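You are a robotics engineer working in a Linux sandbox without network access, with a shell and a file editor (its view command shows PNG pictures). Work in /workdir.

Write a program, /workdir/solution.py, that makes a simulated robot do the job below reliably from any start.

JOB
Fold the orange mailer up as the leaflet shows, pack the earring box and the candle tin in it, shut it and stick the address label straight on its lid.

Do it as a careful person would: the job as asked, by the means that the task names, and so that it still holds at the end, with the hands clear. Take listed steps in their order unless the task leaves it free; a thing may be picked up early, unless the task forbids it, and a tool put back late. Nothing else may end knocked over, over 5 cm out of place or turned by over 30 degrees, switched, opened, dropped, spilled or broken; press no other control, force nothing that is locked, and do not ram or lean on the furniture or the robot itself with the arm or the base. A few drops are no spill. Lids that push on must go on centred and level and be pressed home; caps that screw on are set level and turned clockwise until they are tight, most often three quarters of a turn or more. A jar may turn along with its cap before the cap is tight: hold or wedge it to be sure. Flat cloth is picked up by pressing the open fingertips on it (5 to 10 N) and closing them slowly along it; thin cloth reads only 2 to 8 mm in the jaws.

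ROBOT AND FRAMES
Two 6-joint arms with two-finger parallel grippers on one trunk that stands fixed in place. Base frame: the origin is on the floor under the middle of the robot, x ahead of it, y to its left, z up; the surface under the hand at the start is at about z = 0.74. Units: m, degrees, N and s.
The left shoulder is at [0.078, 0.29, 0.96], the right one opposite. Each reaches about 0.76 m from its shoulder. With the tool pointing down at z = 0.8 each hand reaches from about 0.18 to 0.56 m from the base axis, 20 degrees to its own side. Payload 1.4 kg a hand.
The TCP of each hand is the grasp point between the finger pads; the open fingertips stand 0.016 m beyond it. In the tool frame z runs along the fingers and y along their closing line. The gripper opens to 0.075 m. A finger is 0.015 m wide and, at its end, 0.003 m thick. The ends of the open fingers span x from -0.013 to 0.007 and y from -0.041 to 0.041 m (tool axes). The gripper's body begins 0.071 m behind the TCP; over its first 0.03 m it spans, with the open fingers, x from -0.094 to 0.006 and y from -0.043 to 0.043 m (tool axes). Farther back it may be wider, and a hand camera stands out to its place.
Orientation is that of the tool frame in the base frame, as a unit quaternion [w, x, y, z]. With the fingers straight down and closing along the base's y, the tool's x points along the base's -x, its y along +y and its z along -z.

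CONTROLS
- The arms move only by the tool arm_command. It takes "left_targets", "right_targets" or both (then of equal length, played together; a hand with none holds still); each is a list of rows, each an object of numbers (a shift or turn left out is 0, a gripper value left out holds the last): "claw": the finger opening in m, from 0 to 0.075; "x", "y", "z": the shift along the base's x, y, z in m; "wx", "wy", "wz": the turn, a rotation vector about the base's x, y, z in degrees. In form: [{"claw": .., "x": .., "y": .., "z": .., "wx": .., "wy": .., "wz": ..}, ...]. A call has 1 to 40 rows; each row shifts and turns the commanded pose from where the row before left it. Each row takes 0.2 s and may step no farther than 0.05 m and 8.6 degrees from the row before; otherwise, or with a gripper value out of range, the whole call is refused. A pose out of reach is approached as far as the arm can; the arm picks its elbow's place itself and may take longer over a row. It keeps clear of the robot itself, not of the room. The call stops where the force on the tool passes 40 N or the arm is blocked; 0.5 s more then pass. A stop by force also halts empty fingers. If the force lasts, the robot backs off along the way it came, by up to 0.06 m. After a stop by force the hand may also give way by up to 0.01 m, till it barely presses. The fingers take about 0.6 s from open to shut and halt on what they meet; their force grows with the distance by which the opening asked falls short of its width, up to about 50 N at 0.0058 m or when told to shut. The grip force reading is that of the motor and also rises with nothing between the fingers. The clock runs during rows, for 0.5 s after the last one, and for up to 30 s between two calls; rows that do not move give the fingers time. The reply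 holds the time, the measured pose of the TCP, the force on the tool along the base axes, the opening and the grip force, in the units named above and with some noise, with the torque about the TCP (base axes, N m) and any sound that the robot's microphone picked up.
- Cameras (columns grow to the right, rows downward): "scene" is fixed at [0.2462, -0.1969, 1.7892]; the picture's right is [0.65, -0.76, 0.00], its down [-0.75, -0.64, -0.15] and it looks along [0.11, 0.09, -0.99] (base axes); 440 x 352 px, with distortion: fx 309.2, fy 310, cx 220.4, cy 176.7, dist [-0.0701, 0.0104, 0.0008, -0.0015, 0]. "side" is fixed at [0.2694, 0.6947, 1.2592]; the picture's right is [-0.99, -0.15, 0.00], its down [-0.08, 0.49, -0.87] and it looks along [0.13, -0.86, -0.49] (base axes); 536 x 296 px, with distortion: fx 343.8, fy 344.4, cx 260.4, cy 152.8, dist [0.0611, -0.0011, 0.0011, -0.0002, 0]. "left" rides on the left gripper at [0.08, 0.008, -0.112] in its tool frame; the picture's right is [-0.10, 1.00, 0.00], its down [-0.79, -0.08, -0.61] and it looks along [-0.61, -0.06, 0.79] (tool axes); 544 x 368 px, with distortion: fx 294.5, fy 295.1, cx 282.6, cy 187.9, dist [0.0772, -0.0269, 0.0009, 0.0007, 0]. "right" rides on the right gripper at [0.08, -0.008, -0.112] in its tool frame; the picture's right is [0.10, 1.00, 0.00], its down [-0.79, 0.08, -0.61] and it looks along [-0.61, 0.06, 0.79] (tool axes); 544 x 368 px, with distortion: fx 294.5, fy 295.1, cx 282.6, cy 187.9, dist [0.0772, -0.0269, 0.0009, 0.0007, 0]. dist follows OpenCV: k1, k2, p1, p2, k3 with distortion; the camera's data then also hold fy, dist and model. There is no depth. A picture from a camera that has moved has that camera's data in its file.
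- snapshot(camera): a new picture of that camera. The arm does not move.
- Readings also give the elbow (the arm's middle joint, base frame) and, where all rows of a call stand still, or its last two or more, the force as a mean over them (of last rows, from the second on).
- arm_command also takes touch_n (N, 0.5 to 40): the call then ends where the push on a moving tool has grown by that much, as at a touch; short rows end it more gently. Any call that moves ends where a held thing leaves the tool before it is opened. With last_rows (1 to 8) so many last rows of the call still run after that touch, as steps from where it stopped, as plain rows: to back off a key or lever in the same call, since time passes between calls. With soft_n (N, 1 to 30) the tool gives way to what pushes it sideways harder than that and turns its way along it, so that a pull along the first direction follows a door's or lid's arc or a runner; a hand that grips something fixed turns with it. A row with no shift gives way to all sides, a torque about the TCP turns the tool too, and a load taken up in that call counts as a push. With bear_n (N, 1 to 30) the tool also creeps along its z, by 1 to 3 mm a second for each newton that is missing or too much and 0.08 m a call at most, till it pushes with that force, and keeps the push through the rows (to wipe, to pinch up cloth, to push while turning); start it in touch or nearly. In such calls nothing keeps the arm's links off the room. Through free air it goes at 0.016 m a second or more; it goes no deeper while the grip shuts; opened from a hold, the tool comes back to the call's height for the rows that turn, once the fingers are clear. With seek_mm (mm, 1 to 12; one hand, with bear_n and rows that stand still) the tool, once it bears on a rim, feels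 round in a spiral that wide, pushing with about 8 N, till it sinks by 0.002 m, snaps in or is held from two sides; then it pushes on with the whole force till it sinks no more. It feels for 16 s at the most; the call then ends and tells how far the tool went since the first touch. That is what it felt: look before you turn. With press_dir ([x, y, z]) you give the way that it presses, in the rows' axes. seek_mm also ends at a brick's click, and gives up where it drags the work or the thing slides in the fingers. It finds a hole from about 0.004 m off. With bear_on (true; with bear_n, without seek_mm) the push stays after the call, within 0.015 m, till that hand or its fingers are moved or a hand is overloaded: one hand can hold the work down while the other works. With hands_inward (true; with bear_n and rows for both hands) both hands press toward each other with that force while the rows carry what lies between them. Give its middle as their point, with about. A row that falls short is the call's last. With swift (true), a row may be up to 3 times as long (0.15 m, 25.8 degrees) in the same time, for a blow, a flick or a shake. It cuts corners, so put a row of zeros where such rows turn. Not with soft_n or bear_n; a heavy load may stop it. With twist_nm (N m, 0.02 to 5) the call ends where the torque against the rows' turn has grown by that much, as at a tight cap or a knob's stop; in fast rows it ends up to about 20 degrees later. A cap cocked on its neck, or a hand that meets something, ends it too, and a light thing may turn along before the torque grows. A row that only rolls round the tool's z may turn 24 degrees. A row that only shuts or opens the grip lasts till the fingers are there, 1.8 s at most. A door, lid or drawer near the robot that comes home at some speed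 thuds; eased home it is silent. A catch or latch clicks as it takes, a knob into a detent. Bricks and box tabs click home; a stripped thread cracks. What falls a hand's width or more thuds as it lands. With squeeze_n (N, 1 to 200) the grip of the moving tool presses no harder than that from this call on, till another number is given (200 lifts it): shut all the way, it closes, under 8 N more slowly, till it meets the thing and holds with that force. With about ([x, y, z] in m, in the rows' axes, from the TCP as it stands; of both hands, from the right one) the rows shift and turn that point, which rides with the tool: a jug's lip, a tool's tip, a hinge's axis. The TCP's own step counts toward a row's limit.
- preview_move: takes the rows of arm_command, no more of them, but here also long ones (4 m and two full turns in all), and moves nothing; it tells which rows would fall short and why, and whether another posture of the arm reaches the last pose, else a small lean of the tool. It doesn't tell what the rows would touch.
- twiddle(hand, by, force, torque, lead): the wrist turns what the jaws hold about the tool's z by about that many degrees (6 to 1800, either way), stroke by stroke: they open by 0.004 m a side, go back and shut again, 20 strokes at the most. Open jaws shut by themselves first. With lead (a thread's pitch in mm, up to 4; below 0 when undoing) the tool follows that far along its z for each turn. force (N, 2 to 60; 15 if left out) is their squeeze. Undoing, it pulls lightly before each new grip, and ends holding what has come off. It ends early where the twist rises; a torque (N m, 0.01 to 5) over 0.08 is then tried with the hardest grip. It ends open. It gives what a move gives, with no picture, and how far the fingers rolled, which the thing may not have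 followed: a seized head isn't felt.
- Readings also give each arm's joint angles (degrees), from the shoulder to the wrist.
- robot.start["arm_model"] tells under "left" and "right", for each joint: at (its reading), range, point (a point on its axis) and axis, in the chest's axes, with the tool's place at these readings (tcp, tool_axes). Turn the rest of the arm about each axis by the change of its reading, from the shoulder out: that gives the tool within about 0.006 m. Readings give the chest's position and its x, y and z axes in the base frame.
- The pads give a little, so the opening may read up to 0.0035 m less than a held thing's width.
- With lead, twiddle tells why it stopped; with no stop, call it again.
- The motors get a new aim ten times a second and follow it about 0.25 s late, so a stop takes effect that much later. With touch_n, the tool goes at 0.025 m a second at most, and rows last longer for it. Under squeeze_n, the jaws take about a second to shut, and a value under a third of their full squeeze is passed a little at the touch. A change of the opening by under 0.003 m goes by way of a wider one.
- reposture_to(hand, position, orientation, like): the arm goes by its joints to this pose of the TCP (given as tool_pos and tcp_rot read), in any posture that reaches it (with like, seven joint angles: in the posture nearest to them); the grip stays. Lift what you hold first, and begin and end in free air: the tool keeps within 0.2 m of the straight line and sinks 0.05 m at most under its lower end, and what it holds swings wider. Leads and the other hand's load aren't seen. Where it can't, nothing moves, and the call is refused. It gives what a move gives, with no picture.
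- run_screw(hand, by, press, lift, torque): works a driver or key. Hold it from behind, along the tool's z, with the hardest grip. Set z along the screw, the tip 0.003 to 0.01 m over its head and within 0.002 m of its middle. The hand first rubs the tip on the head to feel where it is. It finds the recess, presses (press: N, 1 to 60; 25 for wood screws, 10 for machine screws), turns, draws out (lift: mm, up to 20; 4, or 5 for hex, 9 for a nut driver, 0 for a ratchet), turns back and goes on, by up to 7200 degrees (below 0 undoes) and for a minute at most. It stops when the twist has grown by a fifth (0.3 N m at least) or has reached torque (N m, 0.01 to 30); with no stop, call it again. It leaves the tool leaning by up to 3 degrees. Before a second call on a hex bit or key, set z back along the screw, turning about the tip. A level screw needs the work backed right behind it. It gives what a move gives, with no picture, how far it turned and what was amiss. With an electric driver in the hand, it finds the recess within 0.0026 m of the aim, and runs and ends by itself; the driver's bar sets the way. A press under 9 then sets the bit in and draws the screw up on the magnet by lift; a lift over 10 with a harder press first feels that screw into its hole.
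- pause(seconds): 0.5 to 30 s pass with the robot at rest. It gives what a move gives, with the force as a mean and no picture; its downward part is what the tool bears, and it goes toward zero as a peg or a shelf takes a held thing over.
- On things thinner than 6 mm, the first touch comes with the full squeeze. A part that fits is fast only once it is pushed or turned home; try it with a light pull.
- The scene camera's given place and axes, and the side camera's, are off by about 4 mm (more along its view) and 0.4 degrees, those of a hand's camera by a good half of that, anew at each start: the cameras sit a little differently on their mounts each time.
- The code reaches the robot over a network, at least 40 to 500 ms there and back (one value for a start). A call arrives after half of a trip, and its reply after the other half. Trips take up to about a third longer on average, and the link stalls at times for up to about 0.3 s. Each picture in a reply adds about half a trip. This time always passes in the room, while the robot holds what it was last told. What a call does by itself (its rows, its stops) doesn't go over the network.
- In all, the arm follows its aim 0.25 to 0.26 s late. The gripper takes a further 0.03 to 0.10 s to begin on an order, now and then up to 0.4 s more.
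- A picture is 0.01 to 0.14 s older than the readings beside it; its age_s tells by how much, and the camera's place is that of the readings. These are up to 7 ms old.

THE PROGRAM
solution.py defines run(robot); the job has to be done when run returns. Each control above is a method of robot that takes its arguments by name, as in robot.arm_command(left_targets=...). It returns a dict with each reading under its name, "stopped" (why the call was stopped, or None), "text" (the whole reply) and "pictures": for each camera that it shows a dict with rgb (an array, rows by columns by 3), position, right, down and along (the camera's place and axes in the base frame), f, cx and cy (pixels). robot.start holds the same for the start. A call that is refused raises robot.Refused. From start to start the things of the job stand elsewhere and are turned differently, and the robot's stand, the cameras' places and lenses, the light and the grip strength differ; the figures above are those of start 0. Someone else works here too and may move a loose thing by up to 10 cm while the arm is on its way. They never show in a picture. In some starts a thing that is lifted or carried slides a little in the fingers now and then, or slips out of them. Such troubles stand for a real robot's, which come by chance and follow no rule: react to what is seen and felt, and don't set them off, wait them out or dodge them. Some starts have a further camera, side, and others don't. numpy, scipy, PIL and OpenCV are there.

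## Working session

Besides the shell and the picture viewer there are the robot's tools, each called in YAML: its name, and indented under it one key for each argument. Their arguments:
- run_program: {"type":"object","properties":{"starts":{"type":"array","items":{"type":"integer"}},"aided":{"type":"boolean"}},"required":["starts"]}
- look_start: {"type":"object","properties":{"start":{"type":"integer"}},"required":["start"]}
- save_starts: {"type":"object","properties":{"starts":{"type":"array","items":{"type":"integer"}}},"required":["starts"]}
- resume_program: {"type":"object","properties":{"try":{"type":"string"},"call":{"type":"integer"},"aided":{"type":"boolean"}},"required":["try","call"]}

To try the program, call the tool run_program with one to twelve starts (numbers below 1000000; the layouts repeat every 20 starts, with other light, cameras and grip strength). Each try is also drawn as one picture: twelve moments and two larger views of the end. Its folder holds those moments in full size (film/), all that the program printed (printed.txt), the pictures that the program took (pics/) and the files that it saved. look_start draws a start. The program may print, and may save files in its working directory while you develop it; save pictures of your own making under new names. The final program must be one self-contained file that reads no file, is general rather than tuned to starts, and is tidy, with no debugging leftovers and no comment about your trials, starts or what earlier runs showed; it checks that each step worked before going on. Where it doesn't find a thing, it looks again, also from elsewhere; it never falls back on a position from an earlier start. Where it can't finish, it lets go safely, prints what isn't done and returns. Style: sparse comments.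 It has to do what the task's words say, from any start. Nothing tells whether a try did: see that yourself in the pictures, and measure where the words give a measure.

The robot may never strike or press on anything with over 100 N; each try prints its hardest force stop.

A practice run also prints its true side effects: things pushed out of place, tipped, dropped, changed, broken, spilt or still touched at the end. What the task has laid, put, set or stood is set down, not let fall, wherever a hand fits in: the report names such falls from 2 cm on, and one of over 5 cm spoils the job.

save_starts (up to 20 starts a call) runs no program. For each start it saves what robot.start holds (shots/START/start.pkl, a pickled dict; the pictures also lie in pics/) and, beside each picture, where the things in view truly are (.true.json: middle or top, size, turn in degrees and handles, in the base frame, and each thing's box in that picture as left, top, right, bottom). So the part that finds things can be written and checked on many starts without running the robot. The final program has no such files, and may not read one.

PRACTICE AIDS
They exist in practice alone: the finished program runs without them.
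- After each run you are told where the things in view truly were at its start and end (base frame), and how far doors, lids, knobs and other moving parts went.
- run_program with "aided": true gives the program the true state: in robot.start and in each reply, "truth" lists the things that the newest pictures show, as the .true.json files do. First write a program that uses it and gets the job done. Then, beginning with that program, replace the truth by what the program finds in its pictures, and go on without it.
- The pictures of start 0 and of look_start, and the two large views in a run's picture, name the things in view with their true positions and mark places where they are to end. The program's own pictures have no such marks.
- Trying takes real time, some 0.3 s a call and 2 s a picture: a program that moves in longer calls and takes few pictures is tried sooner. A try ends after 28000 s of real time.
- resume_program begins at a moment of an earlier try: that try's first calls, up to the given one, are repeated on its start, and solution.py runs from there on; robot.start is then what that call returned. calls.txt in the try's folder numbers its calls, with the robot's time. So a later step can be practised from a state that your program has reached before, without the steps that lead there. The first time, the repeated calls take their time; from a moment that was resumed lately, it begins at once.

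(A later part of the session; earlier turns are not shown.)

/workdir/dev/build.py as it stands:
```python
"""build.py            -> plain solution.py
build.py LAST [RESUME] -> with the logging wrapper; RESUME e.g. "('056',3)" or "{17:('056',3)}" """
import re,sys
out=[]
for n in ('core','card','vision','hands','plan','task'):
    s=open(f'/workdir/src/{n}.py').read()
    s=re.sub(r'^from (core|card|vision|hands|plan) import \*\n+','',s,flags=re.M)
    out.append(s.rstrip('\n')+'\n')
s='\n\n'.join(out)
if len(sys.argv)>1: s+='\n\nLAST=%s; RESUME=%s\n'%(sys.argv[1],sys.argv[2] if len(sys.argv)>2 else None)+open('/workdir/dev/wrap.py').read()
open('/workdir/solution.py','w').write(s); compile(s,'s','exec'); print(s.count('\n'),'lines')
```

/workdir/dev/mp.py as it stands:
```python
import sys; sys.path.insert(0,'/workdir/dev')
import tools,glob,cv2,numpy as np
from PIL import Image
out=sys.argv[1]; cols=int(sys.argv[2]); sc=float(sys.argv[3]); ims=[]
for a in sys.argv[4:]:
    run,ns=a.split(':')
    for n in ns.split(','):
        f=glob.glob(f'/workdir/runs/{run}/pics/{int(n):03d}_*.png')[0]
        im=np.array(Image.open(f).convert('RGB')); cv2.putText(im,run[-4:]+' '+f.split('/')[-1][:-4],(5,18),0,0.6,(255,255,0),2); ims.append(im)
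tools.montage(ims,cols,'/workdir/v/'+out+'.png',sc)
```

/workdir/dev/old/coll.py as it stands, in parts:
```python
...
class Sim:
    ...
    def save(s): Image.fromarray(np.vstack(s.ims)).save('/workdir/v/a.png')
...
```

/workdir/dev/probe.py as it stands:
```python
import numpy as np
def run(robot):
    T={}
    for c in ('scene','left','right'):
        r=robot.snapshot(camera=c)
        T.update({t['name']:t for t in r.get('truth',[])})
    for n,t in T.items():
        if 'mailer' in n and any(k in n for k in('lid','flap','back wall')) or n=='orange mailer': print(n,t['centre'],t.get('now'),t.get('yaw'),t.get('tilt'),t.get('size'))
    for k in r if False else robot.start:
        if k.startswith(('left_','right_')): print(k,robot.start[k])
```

View /workdir/runs/096_start1051/film.png

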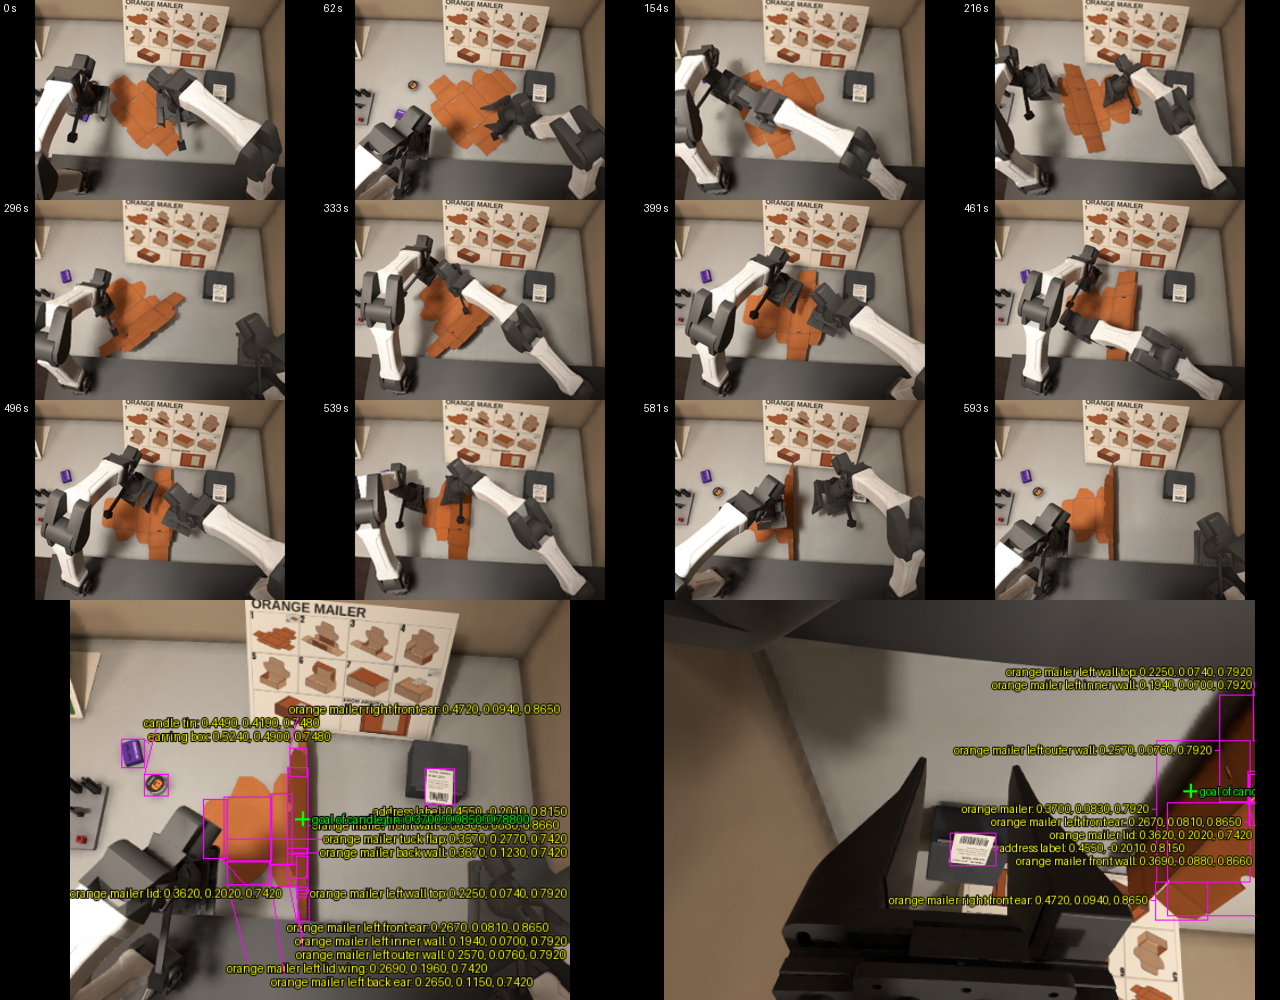

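View /workdir/runs/096_start1052/film.png

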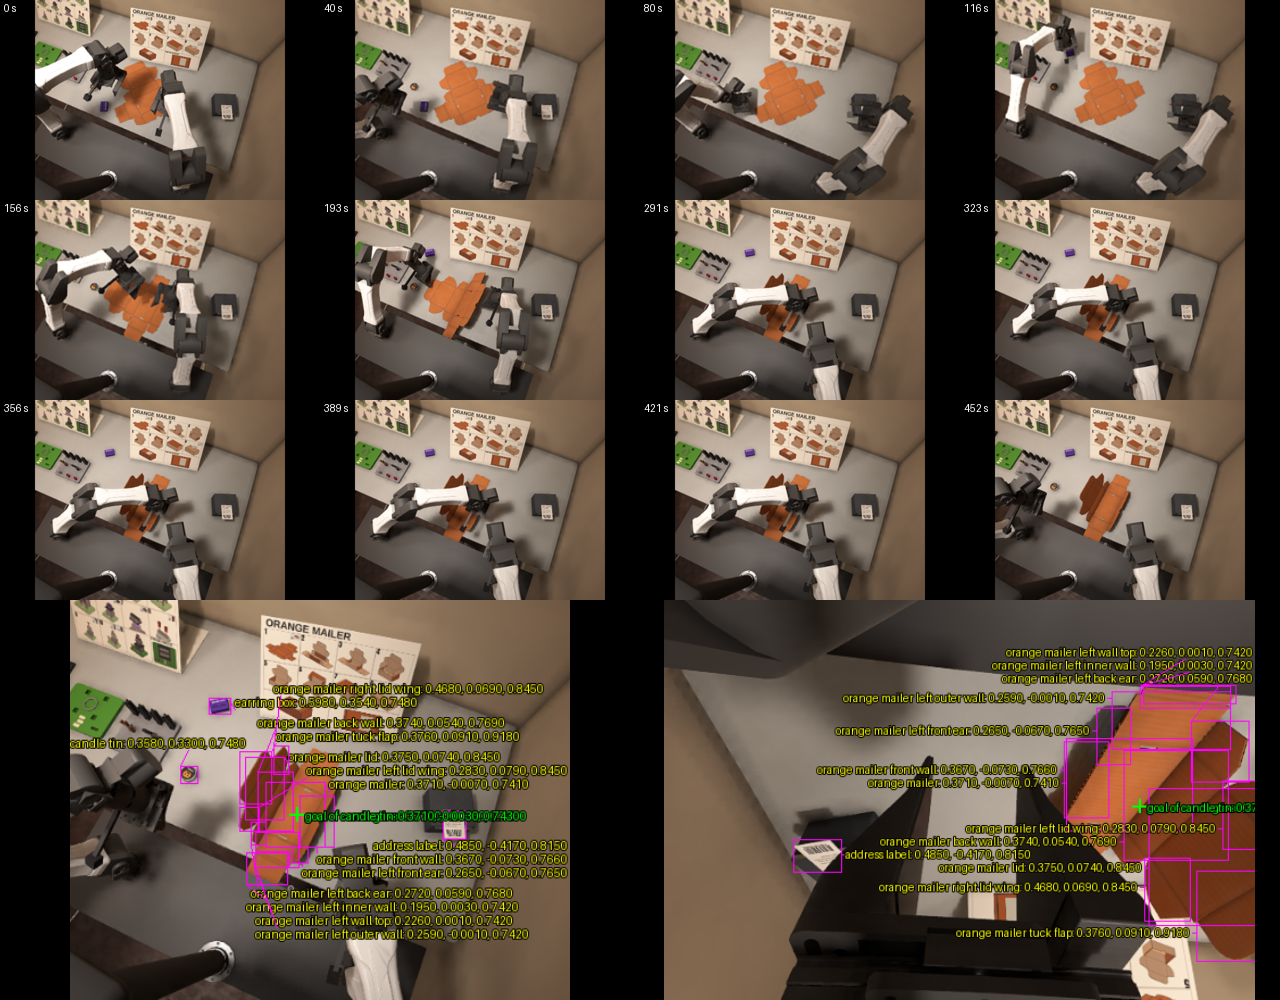

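```bash
cd /workdir && sed -n 215,502p solution.py
```

```text
        if stretch < 4 or np.abs(again - q).max() > 0.1 or not free(a[-1], q):
            continue
        trees[k % 2].append(a + [q])
        b = min(trees[1 - k % 2], key=lambda path: far(path[-1], q))
        if free(q, b[-1]):
            path = (a + [q] + b[::-1])[::1 - 2 * (k % 2)]
            for _ in range(40):
                i, j = np.sort(rng.uniform(0, len(path) - 1, 2))
                u, v = (path[int(t)] + t % 1 * (path[int(t) + 1] - path[int(t)]) for t in (i, j))
                if int(j) > int(i) and free(u, v):
                    path = path[:int(i) + 1] + [u, v] + path[int(j) + 1:]
            return path
    return None


class Way:
    """A waypoint: a fingertip's place (finger +1 or -1, 0 for their middle) and the force it exerts."""

    def __init__(self, tip, R, claw, finger=0, force=(0, 0, 0), speed=150):
        self.tip, self.R, self.claw, self.finger, self.speed = np.asarray(tip, float), R, claw, finger, speed
        self.force = np.asarray(force, float)
        self.p = self.tip - R @ (TIP + [0, finger * claw / 2, 0])

    def but(self, **changes):
        """A copy with these changes and, unless one is given, no force."""
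        return Way(**{'tip': self.tip, 'R': self.R, 'claw': self.claw, 'finger': self.finger, 'speed': self.speed, **changes})

    def by(self, x=0, y=0, z=0, **changes):
        return self.but(tip=self.tip + [x, y, z], **changes)

    def back(self, distance, **changes):
        return self.but(tip=self.tip - distance * self.R[:, 2], **changes)

    def moved(self, R, t):
        return self.but(tip=R @ self.tip + t, R=R @ self.R, force=R @ self.force)

    def mirrored(self):
        flip = np.array([-1, 1, 1])
        return self.but(tip=flip * self.tip, R=flip[:, None] * self.R * [1, -1, 1], finger=-self.finger,
                        force=flip * self.force)


class Arm:
    """One arm. Its error holds the joints' offsets, the shift and turn of its base, and those of its camera."""

    def __init__(self, name, reply):
        self.name, self.sg = name, SIDE[name]
        self.bias, self.drag = np.zeros(6), np.zeros(6)
        self.correct(np.r_[np.zeros(10), -0.8, np.zeros(7)])
        self.read(reply)
        self.claw = self.opening
        self.lost = self.reset = False
        self.load, self.contact = None, TIP
        self.resync()

    def correct(self, error):
        self.error, self.offset, self.Rb = error, error[:6], turn(error[9:12])
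        shoulder = SHOULDER * [1, self.sg, 1]
        self.tb = shoulder + error[6:9] - self.Rb @ shoulder
        along = np.array([-0.6092, -self.sg * 0.06, 0.7907])
        right = np.cross(along, [0, 0, 1])
        self.lens = np.array([79.5, self.sg * 7.8, -111.7]), np.c_[right, np.cross(along, right), along]
        self.lens = self.lens[0], self.lens[1] / norm(self.lens[1].T)

    def read(self, reply):
        w, x, y, z = reply[self.name + '_tcp_rot']
        self.seen = 1000 * np.array(reply[self.name + '_tool_pos']) - TABLE, Rotation.from_quat([x, y, z, w]).as_matrix()
        self.q = solve(*self.seen, self.sg)[0]
        self.opening = 1000 * reply[self.name + '_opening']

    def resync(self):
        self.sent, self.aim, self.push = self.seen, self.q.copy(), np.zeros(3)
        self.drag = np.zeros(6)

    def forward(self, q):
        """The true pose of the TCP at these readings."""
        p, R = chain(q + self.offset + sag(q + self.offset, self.sg), self.sg)[:2]
        return self.Rb @ p + self.tb, self.Rb @ R

    def inverse(self, p, R, exact=True):
        """The readings for a true pose, and the room left to the limits (mm of stretch or degrees)."""
        q, stretch = solve((p - self.tb) @ self.Rb, self.Rb.T @ R, self.sg)
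        q = q - self.offset - (sag(q - sag(q, self.sg), self.sg) if exact else 0)
        return q, min((q - LIMITS[:, 0]).min(), (LIMITS[:, 1] - q).min(), stretch)

    def body(self, q=None, claw=None):
        centres, radii = spheres((self.q if q is None else q) + self.offset, self.sg, self.claw if claw is None else claw)
        return centres @ self.Rb.T + self.tb, radii

    def laden(self, q, claw):
        """The body with one more sphere for what the hand carries."""
        centres, radii = self.body(q, claw)
        if not self.load:
            return centres, radii
        p, R = self.forward(q)
        return np.vstack([centres, p + self.load['ahead'] * R[:, 2]]), np.r_[radii, self.load['radius']]

    def dropped(self):
        return bool(self.load) and self.opening < self.load['width'] - 6

    def camera(self, q, drag):
        p, R = self.forward(q - PLAY * drag)
        Rc = R @ self.lens[1]
        return p + R @ self.lens[0] + Rc @ self.error[12:15], Rc @ turn(self.error[15:])

    def tip(self, finger=0):
        p, R = self.forward(self.q - PLAY * self.drag)
        return p + R @ (TIP + [0, finger * self.opening / 2, 0])

    def give(self, q, force):
        """Joint deflections that make the hand exert this force at its point of contact."""
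        p, R, points, axes = chain(q, self.sg)
        return np.degrees(np.cross(axes, p + R @ self.contact - points) @ force / STIFFNESS)

    def softness(self, q, direction):
        """How many mm the fingertip gives for each newton along this direction."""
        p, R, points, axes = chain(q, self.sg)
        return (np.cross(axes, p + R @ TIP - points) @ direction) ** 2 @ (1 / STIFFNESS)

    def steps(self, a, b):
        """How many rows the leg from state a to waypoint b needs."""
        p, R, force = a
        q = self.inverse(b.p, b.R, False)[0]
        sunk = norm(chain(q + self.give(q, b.force - force), self.sg)[0] - chain(q, self.sg)[0])
        spin = norm(unturn(b.R @ R.T))
        return int(np.ceil(max((norm(b.p - p) + sunk) / (0.2 * b.speed), spin / min(6.0, 1 + 0.045 * b.speed), 1) - 1e-6))

    def row(self, p, R, force, claw):
        q = self.inverse(p, R)[0]
        if np.abs(q - self.aim).max() > 0.01:
            self.drag = np.clip(self.drag + (q - self.aim) / 0.08, -1, 1)
        self.aim, self.push, self.claw, self.reset = q, force, claw, False
        p, R = chain(q + self.drag * (DEAD_BAND + PLAY) - self.bias + self.give(q, force), self.sg)[:2]
        shift, spin = p - self.sent[0], unturn(R @ self.sent[1].T)
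        scale = min(1, 49 / (norm(shift) + 1e-9), 8.5 / (norm(spin) + 1e-9))
        shift, spin = shift * scale, spin * scale
        self.sent = self.sent[0] + shift, turn(spin) @ self.sent[1]
        row = dict(zip(('x', 'y', 'z', 'wx', 'wy', 'wz'), map(float, np.r_[shift / 1000, spin])))
        return dict(row, claw=float(np.clip(claw / 1000, 0, 0.075)))


class Rig:
    def __init__(self, robot):
        self.robot = robot
        self.arms = {h: Arm(h, robot.start) for h in HANDS}
        self.text = ''

    def call(self, control, **arguments):
        try:
            reply = getattr(self.robot, control)(**arguments)
        except self.robot.Refused as refusal:
            for arm in self.arms.values():
                arm.lost |= arm.name + '_targets' in arguments
            raise Trouble(f'a call was refused: {refusal}') from None
        if 'left_tool_pos' in reply:
            for arm in self.arms.values():
                arm.read(reply)
        self.text += reply['text']
        return reply

    def move(self, paths, hold=0, contact=TIP, **options):
        """Plays the hands' waypoints leg by leg together. Returns why it stopped early, or None."""
        arms = [self.arms[h] for h in paths]
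        for a in arms:
            a.contact = contact
        state = {a.name: (*a.forward(a.aim), a.push) for a in arms}
        plan = {a.name: [] for a in arms}
        for leg in range(max(map(len, paths.values()))):
            ways = {a.name: paths[a.name][min(leg, len(paths[a.name]) - 1)] for a in arms}
            n = max(a.steps(state[a.name], ways[a.name]) for a in arms)
            for a in arms:
                (p, R, force), w = state[a.name], ways[a.name]
                spin = unturn(w.R @ R.T)
                for t in np.arange(1, n + 1) / n:
                    plan[a.name].append((p + t * (w.p - p), turn(t * spin) @ R, force + t * (w.force - force), w.claw))
                state[a.name] = w.p, w.R, w.force
        return self.play({h: rows + rows[-1:] * hold for h, rows in plan.items()}, **options)

    def play(self, plan, **options):
        count, done, shortfalls = len(next(iter(plan.values()))), 0, 0
        while done < count:
            part = {h: rows[done:done + 40] for h, rows in plan.items()}
            for a in self.arms.values():
                # a stop takes the push off an idle hand too
                if a.reset and a.name not in plan and a.push.any():
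                    part[a.name] = [(*a.forward(a.aim), a.push, a.claw)] * min(40, count - done)
            reply = self.call('arm_command', **options,
                              **{h + '_targets': [self.arms[h].row(*s) for s in rows] for h, rows in part.items()})
            stop = reply['stopped']
            short = re.search(r'out of reach.*?row (\d+).*?short by ([\d.]+) m and ([\d.]+)', reply['text'])
            if not stop and 'out of reach' not in reply['text']:
                done += 40
                continue
            for a in self.arms.values():
                if a.name in plan:
                    a.resync()
                    a.lost |= not stop or 'blocked' in stop
                elif stop:
                    a.sent, a.reset = a.seen, True
            if stop:
                row = re.search(r'row (\d+)', stop)
                if 'left the tool' not in stop or not row or any(a.dropped() for a in self.arms.values()):
                    return stop
                done += max(int(row[1]) - 1, 1)
                continue
            # a row that falls only a little short is passed over
            shortfalls += 1
            if not short or float(short[2]) > 0.03 or float(short[3]) > 10 or shortfalls > 6:
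                return 'out of reach'
            done += int(short[1])
            for name in plan:
                self.anchor(self.arms[name])
        return None

    def anchor(self, arm):
        """After a row out of reach the commanded pose is unknown; this sets it to the present one."""
        p, R = arm.seen
        with suppress(Trouble):
            self.call('reposture_to', hand=arm.name, position=((p + TABLE) / 1000).tolist(),
                      orientation=np.roll(Rotation.from_matrix(R).as_quat(), 1).tolist())
            arm.lost = False
        arm.resync()
        arm.sent = p, R

    def travel(self, goals, clear, margin=20):
        """Takes the hands through free air to these waypoints, together where they can, else in the given order."""
        arms = [self.arms[h] for h in goals]
        ends = []
        for a in arms:
            if a.lost:
                self.anchor(a)
            q, room = a.inverse(goals[a.name].p, goals[a.name].R)
            if room < 0:
                raise Trouble(f'the {a.name} hand cannot reach {goals[a.name].tip.round()}')
            ends.append(q)
            a.bias *= 1 - min(0.7, np.abs(q - a.aim).max() / 60)
        idle = [a.body() for a in self.arms.values() if a not in arms]

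        def room(q):
            moving = [a.laden(joints, max(a.opening, goals[a.name].claw)) for a, joints in zip(arms, q.reshape(-1, 6))]
            return min(*map(clear, moving), *map(folded, q.reshape(-1, 6), [a.sg for a in arms]), apart(*moving, *idle) - 12)

        path = route(np.concatenate([a.aim for a in arms]), np.concatenate(ends), room, margin)
        if path is None and len(arms) > 1:
            for h in goals:
                self.travel({h: goals[h]}, clear, margin)
            return
        if path is None and margin > 8:
            return self.travel(goals, clear, margin / 2)
        if path is None:
            raise Trouble(f'no free way for the {arms[0].name} hand')
        fine = np.vstack([path[:1]] + [np.linspace(a, b, 12)[1:] for a, b in zip(path, path[1:])]).reshape(-1, len(arms), 6)
        cost = np.full(len(fine) - 1, 1e-6)
        for k, a in enumerate(arms):
            poses = [chain(q, a.sg)[:2] for q in fine[:, k]]
            cost = np.maximum(cost, [max(norm(p1 - p0) / 42, norm(unturn(R1 @ R0.T)) / 7.5)
                                     for (p0, R0), (p1, R1) in zip(poses, poses[1:])])
        clock = np.r_[0, np.cumsum(cost)]
        ticks = np.linspace(0, clock[-1], int(clock[-1]) + 2)[1:]
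        plan = {}
        for k, a in enumerate(arms):
            joints = np.array([np.interp(ticks, clock, column) for column in fine[:, k].T]).T
            plan[a.name] = [(*a.forward(q), np.zeros(3), goals[a.name].claw) for q in joints]
        stop = self.play(plan)
        if stop:
            raise Trouble(f'a move through free air was stopped: {stop}')

    def settle(self, *hands, within=1.2):
        """Takes out what friction has left, for hands in free air."""
        for _ in range(2):
            rows = {}
            for a in map(self.arms.get, hands):
                p, R = a.forward(a.aim)
                if norm(p + R @ TIP - a.tip()) < within:
                    continue
                miss = a.aim - a.q + PLAY * a.drag
                way = np.where(np.abs(a.drag) > 0.99, a.drag, np.sign(miss))
                a.bias = np.clip(a.bias - np.where(way == a.drag, miss, 0), -1.5, 1.5)
                # a joint that has overshot goes back and comes again from the same side
                a.drag = np.where(miss * way < -0.08, -1.3 * way, way)
                rows[a.name + '_targets'] = [a.row(p, R, a.push, a.claw) for _ in range(2)]
                a.drag = way
                rows[a.name + '_targets'] += [a.row(p, R, a.push, a.claw) for _ in range(2)]
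            if not rows:
                return
            self.call('arm_command', **rows)
```

```bash
cd /workdir && sed -n 1721,1808p solution.py; sed -n '60,175p' runs/096_start1052/calls.txt | awk '{printf "%s:%s:%s ", $1,$2,substr($4,1,1)}'; echo; echo; sed -n '235,323p' runs/096_start1051/calls.txt | awk '{printf "%s:%s:%s ", $1,$2,substr($4,1,1)}'; echo; ls runs/096_start1052/pics | grep png | tr '\n' ' '; ls runs/096_start1052
```

```text
# ---------------------------------------------------------------- the job

SIDEWAYS, FACING = ((1, 0), (-1, 180)), -90
LABEL_X = 12
ASIDE = Way((215, -5, 52), tilt(0, 0, 40), 2, 1)


def flat(dip, camera, skew):
    """Jaws in a plane that dips toward +y, the camera to the left (+1) or right, the fingers skewed within the plane."""
    x = np.array([-camera, 0, 0.0])
    return rx(-dip) @ rz(skew) @ np.c_[x, np.cross(EYE[1], x), EYE[1]]


class Job(Planner):

    # ------------------------------------------------ back and front walls

    def press_down(self, pin, force):
        self.do(other=[pin.but(speed=30), pin.but(force=force, speed=60)])

    def lift_base(self):
        """Tips the base up about the back crease while the other hand holds the back wall down."""
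        def arc(angle, radius, roll, claw, along=0, across=0, speed=150):
            y, z = polar(radius, angle)
            force = polar(along, -angle) + polar(across * min(1, angle / 15), 90 - angle)
            return Way((30, 51.5 - y, z), tilt(-90, 0, roll), claw, -1, (0, *force), speed)

        pin, edge = Way((-20, 98, 3), tilt(-90, 0, -48), 2), arc(0, 172, 6, 72)
        under = arc(2, 178, 33, 62)
        lying = self.state['back'] < 5
        self.go(edge.by(z=50) if lying else under.by(z=70), pin.by(z=45))
        self.confirm()
        self.do([edge.by(z=9) if lying else under.by(z=20)], [pin.by(z=10)], settle=True)
        self.confirm()
        self.press_down(pin, (0, -4, -27))
        if lying:
            # the fingertip carries the edge up by friction, far enough to leave a gap under it
            self.do([edge.but(speed=30), edge.but(force=(0, 0, -3), speed=30), edge.by(y=13, force=(0, 0, -3), speed=40),
                     edge.by(y=13, force=(0, 4, -3), speed=60)])
            self.do([arc(0.5, 159, 6, 72, 5, 2.5, 40)]
                    + [arc(a, 159, 6 - a / 6, 72, 12, 2.5, 60) for a in (2, 5, 10, 15, 20, 28, 36)])
            self.do([arc(33, 159, 3, 72), arc(28, 188, 6, 72), arc(11, 188, 33, 62)])
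        self.do([under.but(speed=100), arc(4, 138, 33, 62, 4, 2, 60)])
        self.do([arc(a, 139, 33, 48, np.interp(a, (15, 60), (3, 0)), 2.7, 100) for a in range(15, 110, 13)],
                [pin.but(force=(0, -2, -18))])
        self.expect(back=106)
        self.do([arc(a, 139, 33, 48) for a in (90, 75, 60, 44)] + [arc(44, 139, 33, 48).back(65)])
        self.do(other=[pin.but(speed=100), pin.by(y=40, z=55)])
        self.expect(back=50)

    def crease_back(self):
        """Bends the back crease as far as it goes and keeps it there, so that it stays nearly square."""
        def arc(angle, push=0, speed=150):
            y, z = polar(135, angle)
            return Way((20, 51.5 - y, z + 5), tilt(-90, 0, 40), 2, 0, (0, *polar(push, 90 - angle)), speed)

        pin, start = Way((0, 245, 3), tilt(-90, 0, -25), 2), self.state['back']
        self.go(arc(start - 16).back(70), pin.by(z=45))
        self.confirm()
        self.do([arc(start - 16)], [pin.by(z=10)])
        self.confirm()
        self.press_down(pin, (0, 0, -15))
        self.do([arc(a, 2) for a in np.linspace(start, 142, 6)] + [arc(150, 2.5, 80)])
        self.wait(30)
        self.do([arc(a, 0, 200) for a in np.linspace(140, 64, 6)] + [arc(64).back(70)])
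        self.do(other=[pin.but(speed=100), pin.by(y=15, z=60)])
        self.expect(back=82)

    def fold_front(self):
        """Pinches the raised front wall and rolls it over while laying the base back on the table."""
        def grip(tip, bend, claw=0, depth=16, force=(0, 0), speed=70):
            R, t = fold({'front': bend}, *tipped(tip))['front']
            return Way(R @ (32, -51.5 - depth, 1.5) + t, R @ rz(-18) @ tilt(-90, 0, 90), claw, 0, (0, *force), speed)

        start = self.state['back'] * self.state['on_back'], self.state['front']
        self.go(grip(*start, 40, 85))
        self.confirm()
        self.do([grip(*start, 40, speed=80)], settle=True)
        self.do([grip(*start)], hold=3)
        self.pinched(self.roles()[0], 'front wall')
        self.expect(on_back=False, back=66, front=60)
        self.do([grip(a, b, force=polar(3.6 * (a < 60), -90 - a) + polar(4 * (20 < a < 60), -a))
                 for a, b in ((70, 2), (55, 7), (35, 33), (15, 73)) if a < start[0]] + [grip(0, 106, force=(0, -6.6))])
        self.wait(5)
        self.do([grip(0, 70, force=(0, -1), speed=100)])
        self.do([grip(0, 70, 50)], hold=3)
        self.do([grip(0, 70, 50, 95, speed=120)])

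60:84.9:a 61:85.7:a 62:87.5:a 63:88.9:a 64:91.0:a 65:91.1:s 66:93.9:a 67:94.9:p 68:95.0:s 69:96.8:a 70:97.9:p 71:98.0:s 72:101.0:a 73:102.1:p 74:102.2:s 75:103.6:a 76:103.7:s 77:106.3:a 78:107.4:p 79:107.5:s 80:109.2:a 81:110.3:p 82:110.4:s 83:113.4:a 84:114.5:p 85:114.6:s 86:116.0:a 87:116.1:s 88:118.7:a 89:119.8:p 90:119.9:s 91:121.8:a 92:122.9:p 93:123.0:s 94:126.0:a 95:127.1:p 96:127.2:s 97:128.6:a 98:128.7:s 99:131.5:a 100:132.6:p 101:132.7:s 102:134.4:a 103:135.5:p 104:135.6:s 105:139.2:a 106:140.3:p 107:140.4:s 108:140.5:s 109:140.7:s 110:144.8:a 111:144.9:s 112:146.0:a 113:146.1:s 114:148.0:a 115:151.6:a 116:153.7:a 117:155.8:a 118:156.8:p 119:156.9:s 120:157.0:s 121:157.2:s 122:159.1:a 123:159.2:s 124:160.3:a 125:161.7:a 126:163.1:a 127:163.2:s 128:165.7:a 129:168.0:a 130:172.4:a 131:174.8:a 132:177.0:a 133:180.8:a 134:183.5:a 135:185.3:a 136:186.9:a 137:188.0:p 138:188.1:s 139:188.2:s 140:188.3:s 141:191.0:a 142:191.1:s 143:192.5:a 144:192.6:s 145:194.5:a 146:197.9:a 147:228.4:p 148:230.8:a 149:232.4:a 150:234.4:a 151:235.4:p 152:235.5:s 153:235.6:s 154:235.8:s 155:238.8:a 156:241.4:a 157:241.5:s 158:243.3:a 159:244.9:a 160:249.9:a 161:255.4:p 162:257.4:a 163:258.8:a 164:260.2:a 165:263.7:a 166:264.8:p 167:264.8:s 168:265.0:s 169:265.1:s 170:271.3:a 171:274.6:a 172:274.6:s 173:276.4:a 174:278.0:a 175:280.4:a 

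235:403.7:a 236:403.9:s 237:405.8:a 238:406.0:s 239:408.1:a 240:411.7:a 241:442.4:p 242:445.0:a 243:446.8:a 244:448.8:a 245:450.1:p 246:450.3:s 247:450.7:s 248:451.1:s 249:454.8:a 250:458.5:a 251:458.8:s 252:460.6:a 253:460.9:s 254:463.8:a 255:465.6:a 256:467.9:a 257:471.1:a 258:473.9:a 259:475.1:p 260:475.4:s 261:475.7:s 262:476.1:s 263:478.9:a 264:479.1:s 265:480.9:a 266:481.2:s 267:484.0:a 268:486.0:a 269:488.4:a 270:491.7:a 271:494.4:a 272:495.7:p 273:495.9:s 274:496.3:s 275:496.7:s 276:500.2:a 277:500.6:s 278:502.3:a 279:502.6:s 280:504.6:a 281:508.2:a 282:539.0:p 283:541.6:a 284:543.3:a 285:545.4:a 286:546.6:p 287:546.9:s 288:547.3:s 289:547.7:s 290:555.4:a 291:557.1:a 292:557.4:s 293:559.5:a 294:561.1:a 295:562.6:a 296:564.4:a 297:566.0:a 298:568.1:a 299:570.9:a 300:574.1:a 301:575.3:p 302:575.6:s 303:576.0:s 304:576.3:s 305:579.2:a 306:580.5:p 307:580.8:s 308:581.1:s 309:581.5:s 310:583.2:a 311:584.5:p 312:584.8:s 313:585.1:s 314:585.5:s 315:587.3:a 316:588.5:p 317:588.8:s 318:589.1:s 319:589.5:s 320:593.1:a 
000_left.png 000_right.png 000_scene.png 000_side.png 002_scene.png 003_scene.png 007_left.png 010_left.png 014_left.png 017_left.png 021_left.png 024_left.png 025_scene.png 030_right.png 033_right.png 037_right.png 040_right.png 044_right.png 047_right.png 051_right.png 052_scene.png 054_scene.png 058_left.png 059_right.png 060_scene.png 064_left.png 077_scene.png 080_left.png 084_left.png 088_left.png 090_scene.png 093_left.png 097_left.png 100_left.png 103_scene.png 106_left.png 110_left.png 113_left.png 115_scene.png 118_left.png 122_left.png 125_scene.png 126_left.png 127_right.png 129_scene.png 131_scene.png 138_scene.png 139_left.png 140_right.png 142_scene.png 146_scene.png 159_scene.png 160_left.png 161_right.png 163_scene.png 165_scene.png 174_scene.png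 175_left.png 176_right.png 179_scene.png 190_scene.png 191_left.png 192_right.png 195_scene.png 201_scene.png 202_left.png 205_scene.png 211_scene.png 212_left.png 215_scene.png 221_scene.png 222_left.png 225_scene.png 231_scene.png 232_left.png 235_scene.png 241_scene.png 242_left.png 245_scene.png 251_scene.png 252_left.png 255_scene.png 261_scene.png 262_left.png 265_scene.png 271_scene.png 272_left.png 275_scene.png 281_scene.png 282_left.png 285_scene.png 291_scene.png 292_left.png 295_scene.png 301_scene.png 302_left.png calls.txt
film
film.png
pics
printed.txt
solution.py
```

```bash
cd /workdir && ls runs/096_start1051/pics | grep png | tr '\n' ' ' | cut -c560-; echo; sed -n '95,235p' runs/096_start1051/calls.txt | awk '{printf "%s:%s:%s ", $1,$2,substr($4,1,1)}'; echo; sed -n '48,66p' runs/096_start1052/calls.txt | awk '{printf "%s:%s:%s ", $1,$2,substr($4,1,1)}'; ls runs/096_start1052/film; cat runs/096_start1052/pics/064_left.json
```

```text
 142_scene.png 146_scene.png 159_scene.png 160_left.png 161_right.png 172_scene.png 173_left.png 174_right.png 180_scene.png 182_scene.png 190_scene.png 191_left.png 192_right.png 195_scene.png 197_scene.png 205_scene.png 206_left.png 207_right.png 210_scene.png 212_scene.png 220_scene.png 221_left.png 222_right.png 225_scene.png 227_scene.png 234_scene.png 235_left.png 236_right.png 239_scene.png 241_scene.png 248_scene.png 249_left.png 250_right.png 253_scene.png 255_scene.png 262_scene.png 263_left.png 264_right.png 266_scene.png 268_scene.png 277_scene.png 278_left.png 279_right.png 282_scene.png 284_scene.png 291_scene.png 292_left.png 293_right.png 295_scene.png 297_scene.png 304_scene.png 305_left.png 306_right.png 308_scene.png 310_scene.png 319_scene.png 320_left.png 321_right.png 324_scene.png 334_scene.png 335_left.png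 336_right.png 339_scene.png 340_left.png 341_right.png 344_scene.png 345_left.png 346_right.png 349_scene.png 350_left.png 351_right.png 

95:155.9:s 96:159.1:a 97:159.4:s 98:160.7:a 99:161.0:s 100:163.1:a 101:164.9:a 102:167.0:a 103:169.2:a 104:170.5:p 105:170.7:s 106:171.1:s 107:171.4:s 108:174.4:a 109:174.7:s 110:176.0:a 111:176.2:s 112:178.4:a 113:179.5:a 114:181.8:a 115:183.8:a 116:185.1:p 117:185.3:s 118:185.8:s 119:186.1:s 120:189.3:a 121:189.6:s 122:191.0:a 123:192.6:a 124:194.1:a 125:194.3:s 126:198.1:a 127:200.3:a 128:204.7:a 129:207.2:a 130:209.4:a 131:213.4:a 132:216.3:a 133:218.7:a 134:220.7:a 135:222.0:p 136:222.3:s 137:222.6:s 138:223.0:s 139:228.2:a 140:231.2:a 141:234.4:a 142:235.7:a 143:239.2:a 144:240.4:p 145:240.7:s 146:241.1:s 147:241.4:s 148:243.8:r 149:246.6:a 150:249.4:a 151:250.4:r 152:251.3:r 153:251.6:s 154:253.1:a 155:253.4:s 156:255.6:a 157:263.1:a 158:265.3:a 159:267.8:a 160:270.3:a 161:271.5:p 162:271.8:s 163:272.2:s 164:272.5:s 165:276.0:a 166:278.4:a 167:278.6:s 168:280.1:a 169:280.5:s 170:282.9:a 171:289.2:a 172:292.0:a 173:295.8:a 174:298.4:a 175:299.6:p 176:299.8:s 177:300.2:s 178:300.6:s 179:303.9:a 180:306.2:a 181:306.5:s 182:307.9:a 183:308.2:s 184:310.7:a 185:315.3:a 186:317.8:a 187:321.7:a 188:324.3:a 189:325.5:p 190:325.8:s 191:326.1:s 192:326.5:s 193:329.9:a 194:332.3:a 195:332.6:s 196:334.0:a 197:334.3:s 198:336.9:a 199:341.2:a 200:343.7:a 201:347.4:a 202:349.7:a 203:351.0:p 204:351.3:s 205:351.7:s 206:352.0:s 207:355.3:a 208:357.8:a 209:358.1:s 210:359.6:a 211:359.8:s 212:362.5:a 213:365.9:a 214:368.5:a 215:371.9:a 216:374.8:a 217:376.0:p 218:376.4:s 219:376.8:s 220:377.2:s 221:380.1:a 222:382.8:a 223:383.1:s 224:384.5:a 225:384.8:s 226:387.2:a 227:389.4:a 228:391.9:a 229:395.1:a 230:397.9:a 231:399.1:p 232:399.4:s 233:399.7:s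 234:400.1:s 235:403.7:a 
48:63.6:a 49:64.7:p 50:64.8:s 51:64.9:s 52:65.1:s 53:73.3:a 54:74.4:p 55:74.5:s 56:75.9:a 57:77.3:a 58:80.1:a 59:81.1:a 60:84.9:a 61:85.7:a 62:87.5:a 63:88.9:a 64:91.0:a 65:91.1:s 66:93.9:a 00_0s.png
01_40s.png
02_80s.png
03_116s.png
04_156s.png
05_193s.png
06_291s.png
07_323s.png
08_356s.png
09_389s.png
10_421s.png
11_452s.png
{"position": [0.2213, 0.3634, 0.9102], "right": [0.9507, 0.2921, 0.1041], "down": [0.0543, -0.4875, 0.8715], "along": [0.3053, -0.8229, -0.4793], "f": 294.5, "cx": 282.6, "cy": 187.9, "fy": 295.1, "dist": [0.0772, -0.0269, 0.0009, 0.0007, 0], "model": "radial", "age_s": 0.051}
```

```bash
cd /workdir && python dev/mp.py f51 4 0.62 096_start1051:159,160,161,172,174,191,192,266,277,279,291,293,304,305,306,319,320,321,324,334,335,336 && python - <<'E'
from PIL import Image
a=Image.open('/workdir/runs/096_start1052/pics/054_scene.png').convert('RGB'); b=Image.open('/workdir/runs/096_start1052/film/11_452s.png').convert('RGB').resize(a.size)
c=[Image.open(f'/workdir/runs/096_start1052/pics/{n}.png').convert('RGB') for n in('064_left','077_scene','195_scene','201_scene')]
W=Image.new('RGB',(1420,720)); W.paste(a,(0,0)); W.paste(b,(440,0)); W.paste(c[0],(880,0))
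for k,i in enumerate(c[1:]): W.paste(i,(440*k,368))
W.save('/workdir/v/f52.png')
E
```

```text
(no output)
```

View /workdir/v/f51.png

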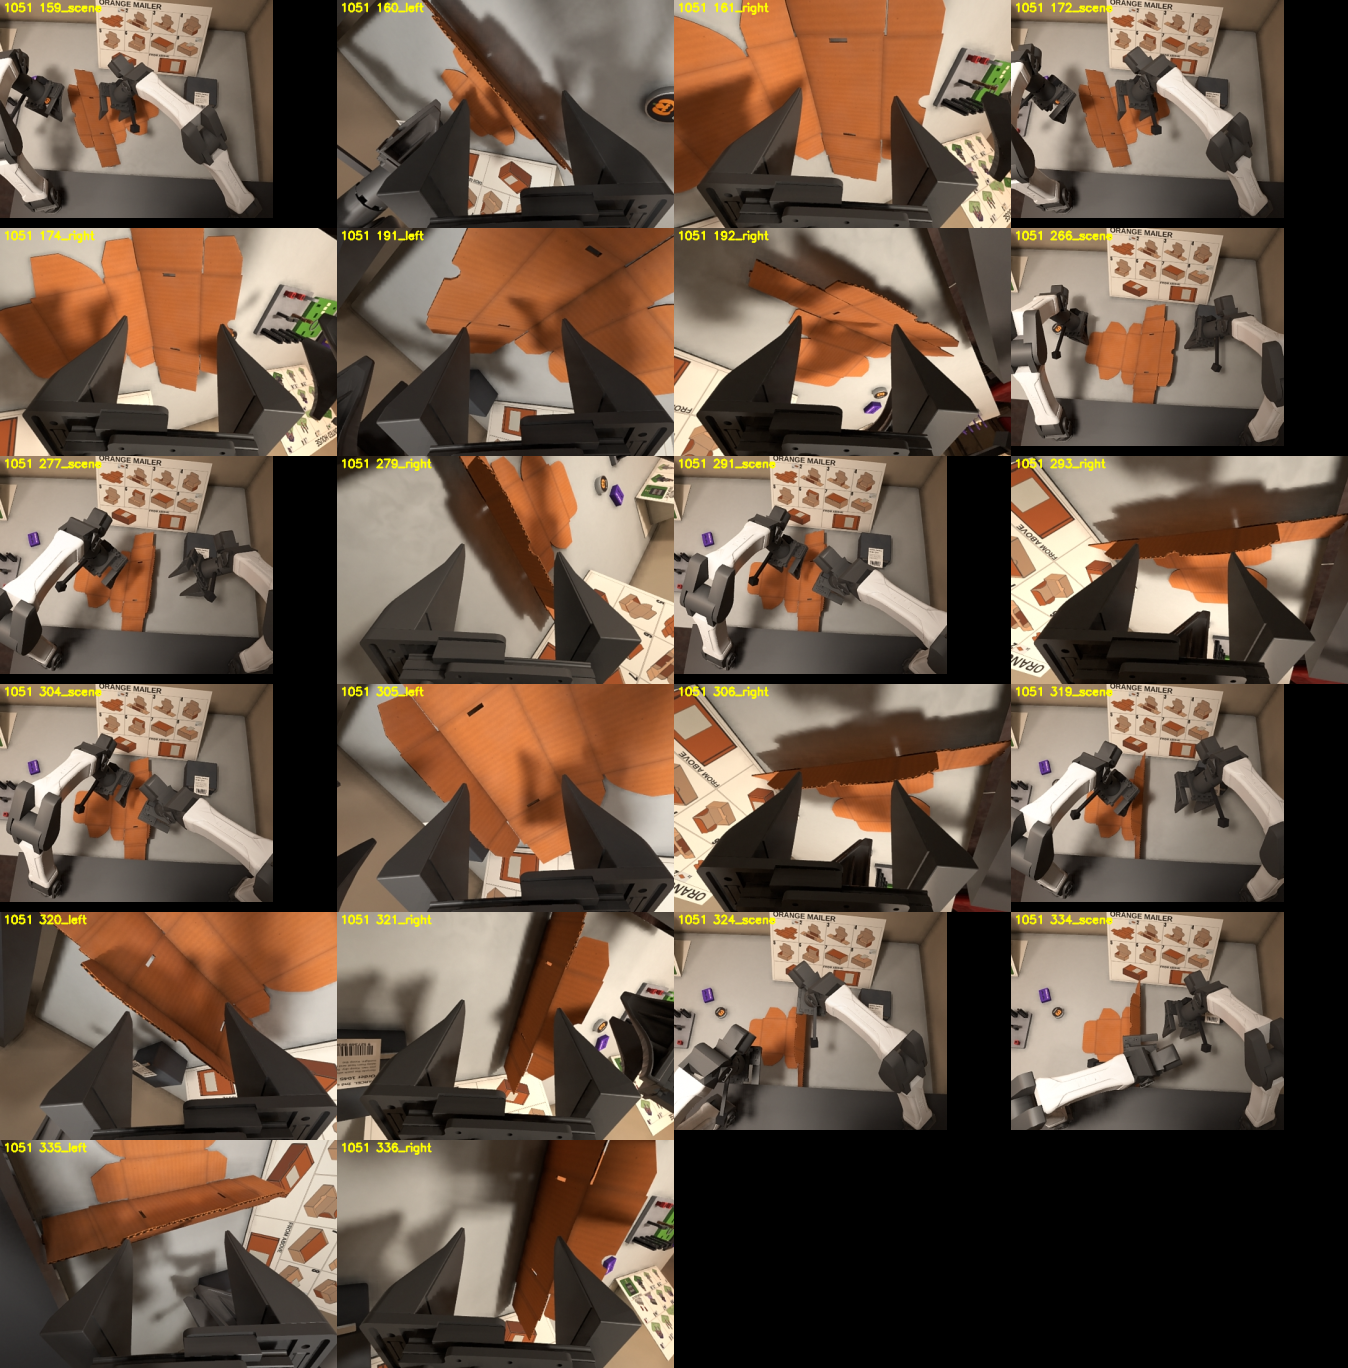

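View /workdir/v/f52.png

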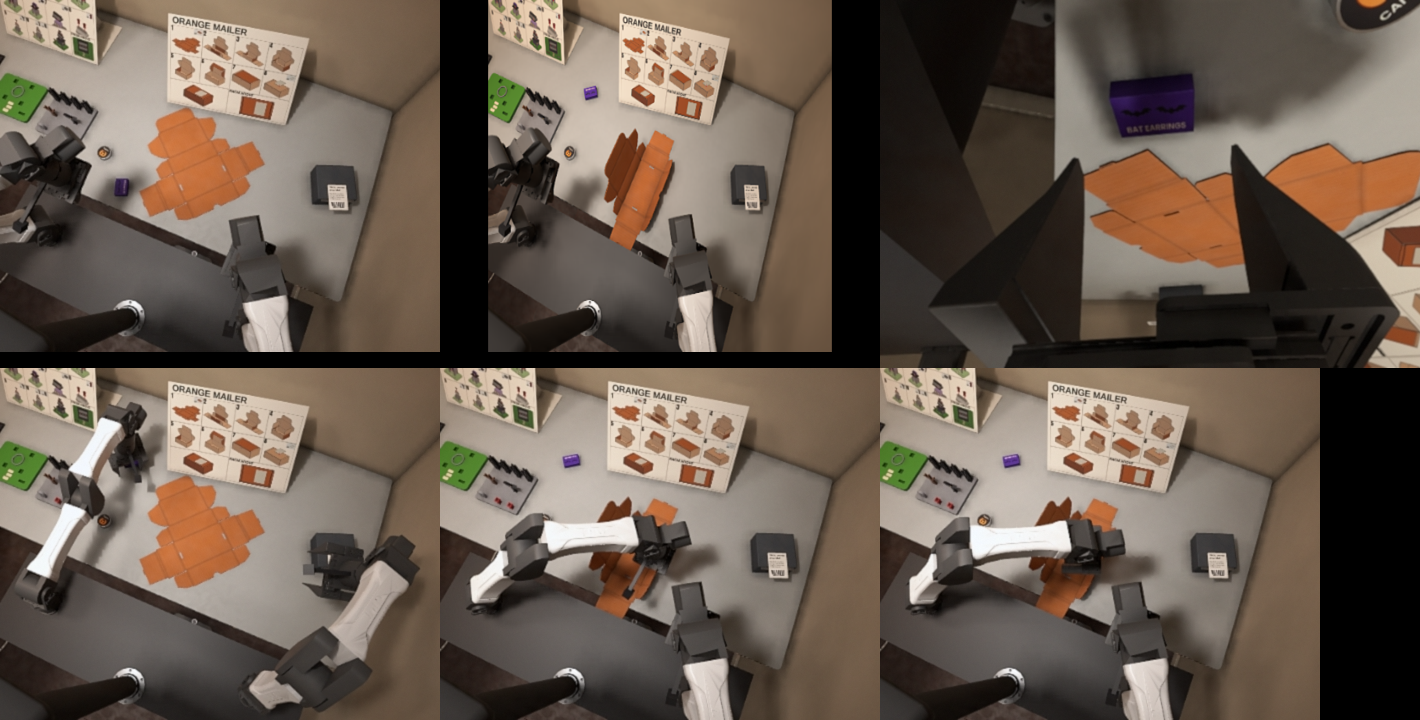

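```bash
cd /workdir && sed -i "s/'lid','flap','back wall'/'lid','flap','back wall','front wall','inner'/" dev/probe.py && cp dev/probe.py solution.py
```

```text
(no output)
```

resume_program:
  try: "096_start1051"
  call: 240
  aided: true

```text
start 1051: the program ran to its end; ended at 412 s after 3 calls; force stops 0; side effects: order box flap is still touched; order box left inner is still touched; picture: runs/097_start1051/film.png
truly, at the start (base frame, m): orange mailer middle [0.372, 0.114, 0.741], turned -136.0 degrees; earring box middle [0.343, 0.383, 0.748], turned 75.0 degrees; orange mailer inside top [0.375, 0.111, 0.743], turned -136.0 degrees; candle tin middle [0.485, 0.355, 0.748], turned 147.0 degrees; address label middle [0.455, -0.201, 0.815], turned -94.0 degrees; orange mailer right wall top middle [0.267, 0.014, 0.741], turned to -0.0 degrees (shut 90.0, open 0.0); orange mailer right inner wall middle [0.244, -0.008, 0.741], turned to -0.0 degrees (shut 90.0, open 0.0); orange mailer right outer wall middle [0.291, 0.036, 0.741], turned to -0.0 degrees (shut 90.0, open 0.0); orange mailer right back ear middle [0.353, -0.014, 0.741], turned to 0.0 degrees (shut 90.0, open 0.0); orange mailer front wall middle [0.317, 0.172, 0.741], turned to 0.0 degrees (shut 90.0, open 0.0); orange mailer left front ear middle [0.392, 0.242, 0.741], turned to -0.0 degrees (shut 90.0, open 0.0); orange mailer right front ear middle [0.243, 0.1, 0.741], turned to -0.0 degrees (shut 90.0, open 0.0); orange mailer right lid wing middle [0.415, -0.066, 0.741], turned to 0.0 degrees (shut 90.0, open 0.0); orange mailer back wall middle [0.428, 0.055, 0.741], turned to -0.0 degrees (shut 90.0, open 0.0); orange mailer left outer wall middle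 [0.454, 0.192, 0.741], turned to -0.0 degrees (shut 90.0, open 0.0); orange mailer left wall top middle [0.477, 0.214, 0.741], turned to -0.0 degrees (shut 90.0, open 0.0)
truly, at the end (base frame, m): orange mailer middle [0.361, 0.032, 0.772], turned -4.0 degrees; earring box middle [0.524, 0.49, 0.748], turned 22.0 degrees; orange mailer inside top [0.361, 0.036, 0.771], turned -4.0 degrees; candle tin middle [0.449, 0.419, 0.748], turned 149.0 degrees; address label middle [0.455, -0.201, 0.815], turned -94.0 degrees; orange mailer tuck flap middle [0.376, 0.257, 0.742], turned to -0.4 degrees (shut 90.0, open 0.0); orange mailer lid middle [0.371, 0.182, 0.743], turned to -1.1 degrees (shut 90.0, open 0.0); orange mailer right lid wing middle [0.464, 0.176, 0.743], turned to 0.2 degrees (shut 90.0, open 0.0); orange mailer back wall middle [0.366, 0.104, 0.743], turned to 35.1 degrees (shut 90.0, open 0.0); orange mailer left lid wing middle [0.278, 0.189, 0.743], turned to -0.0 degrees (shut 90.0, open 0.0); orange mailer right back ear middle [0.468, 0.095, 0.743], turned to 0.4 degrees (shut 90.0, open 0.0); orange mailer left back ear middle [0.264, 0.109, 0.743], turned to 0.9 degrees (shut 90.0, open 0.0); orange mailer right outer wall middle [0.473, 0.024, 0.772], turned to -0.2 degrees (shut 90.0, open 0.0); orange mailer front wall middle [0.358, -0.012, 0.83], turned to 52.0 degrees (shut 90.0, open 0.0); orange mailer right wall top middle [0.506, 0.022, 0.772], turned to -0.0 degrees (shut 90.0, open 0.0); orange mailer left outer wall middle [0.249, 0.04, 0.771], turned to -0.7 degrees (shut 90.0, open 0.0)
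truly, parts that move: orange mailer right wall top turns from 90 (shut) to 0 (open) degrees: -0 at the start, -0 to -0 on the way, -0 at the end; orange mailer right inner wall turns from 90 (shut) to 0 (open) degrees: -0 at the start, -0 to -0 on the way, -0 at the end; orange mailer right outer wall turns from 90 (shut) to 0 (open) degrees: -0 at the start, -0.2 to 0.8 on the way, -0.2 at the end; orange mailer right back ear turns from 90 (shut) to 0 (open) degrees: 0 at the start, 0 to 0.5 on the way, 0.4 at the end; orange mailer front wall turns from 90 (shut) to 0 (open) degrees: 0 at the start, -0.3 to 52 on the way, 52 at the end; orange mailer left front ear turns from 90 (shut) to 0 (open) degrees: -0 at the start, -0.2 to 0.1 on the way, -0.2 at the end; orange mailer right front ear turns from 90 (shut) to 0 (open) degrees: -0 at the start, -0 to 0.1 on the way, 0.1 at the end; orange mailer right lid wing turns from 90 (shut) to 0 (open) degrees: 0 at the start, 0 to 0.9 on the way, 0.2 at the end
orange mailer [0.361, 0.032, 0.772] None -4.0 35 [0.166, 0.103, 0.003]
orange mailer tuck flap [0.376, 0.257, 0.742] -0.4 None None None
orange mailer lid [0.371, 0.182, 0.743] -1.1 None None None
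orange mailer right lid wing [0.464, 0.176, 0.743] 0.2 None None None
orange mailer back wall [0.366, 0.104, 0.743] 35.1 None None None
orange mailer left lid wing [0.278, 0.189, 0.743] -0.0 None None None
orange mailer front wall [0.358, -0.012, 0.83] 52.0 None None None
left_tool_pos [0.3781, 0.286, 0.756]
left_tcp_rot [-0.023, 0.027, 0.978, -0.207]
left_wrist_force [1.5, 2.5, 16.5]
left_wrist_torque [0.0, -0.03, 0.0]
left_opening 0.0023
left_gripper_force 0.0
left_joint angles [-7.7, 43.1, 0.0, 104.1, 39.8, 66.9, -12.3]
left_elbow [0.2573, 0.3258, 1.1528]
right_tool_pos [0.3826, 0.1919, 0.8284]
right_tcp_rot [-0.007, 0.065, 0.93, 0.362]
right_wrist_force [-3.9, -4.6, -0.3]
right_wrist_torque [0.03, -0.01, 0.01]
right_opening 0.0029
right_gripper_force 0.0
right_joint angles [46.1, 57.6, 0.0, 67.5, 20.3, 63.8, 62.5]
right_elbow [0.229, -0.1238, 1.1049]
```

```bash
cd /workdir && python dev/build.py; python - <<'E'
from PIL import Image
import glob
d=sorted(glob.glob('/workdir/runs/*_start1051'))[-1]
fs=sorted(glob.glob(d+'/pics/*.png'))[-3:]
ims=[Image.open(f).convert('RGB') for f in fs]
sc=[i for i,f in zip(ims,fs) if 'scene' in f][0].crop((80,20,380,320)).resize((736,736),Image.LANCZOS)
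o=[i for i,f in zip(ims,fs) if 'scene' not in f]
W=Image.new('RGB',(1280,736)); W.paste(sc,(544,0)); W.paste(o[0],(0,0)); W.paste(o[1],(0,368)); W.save('/workdir/v/p51.png')
E
```

```text
2397 lines
```

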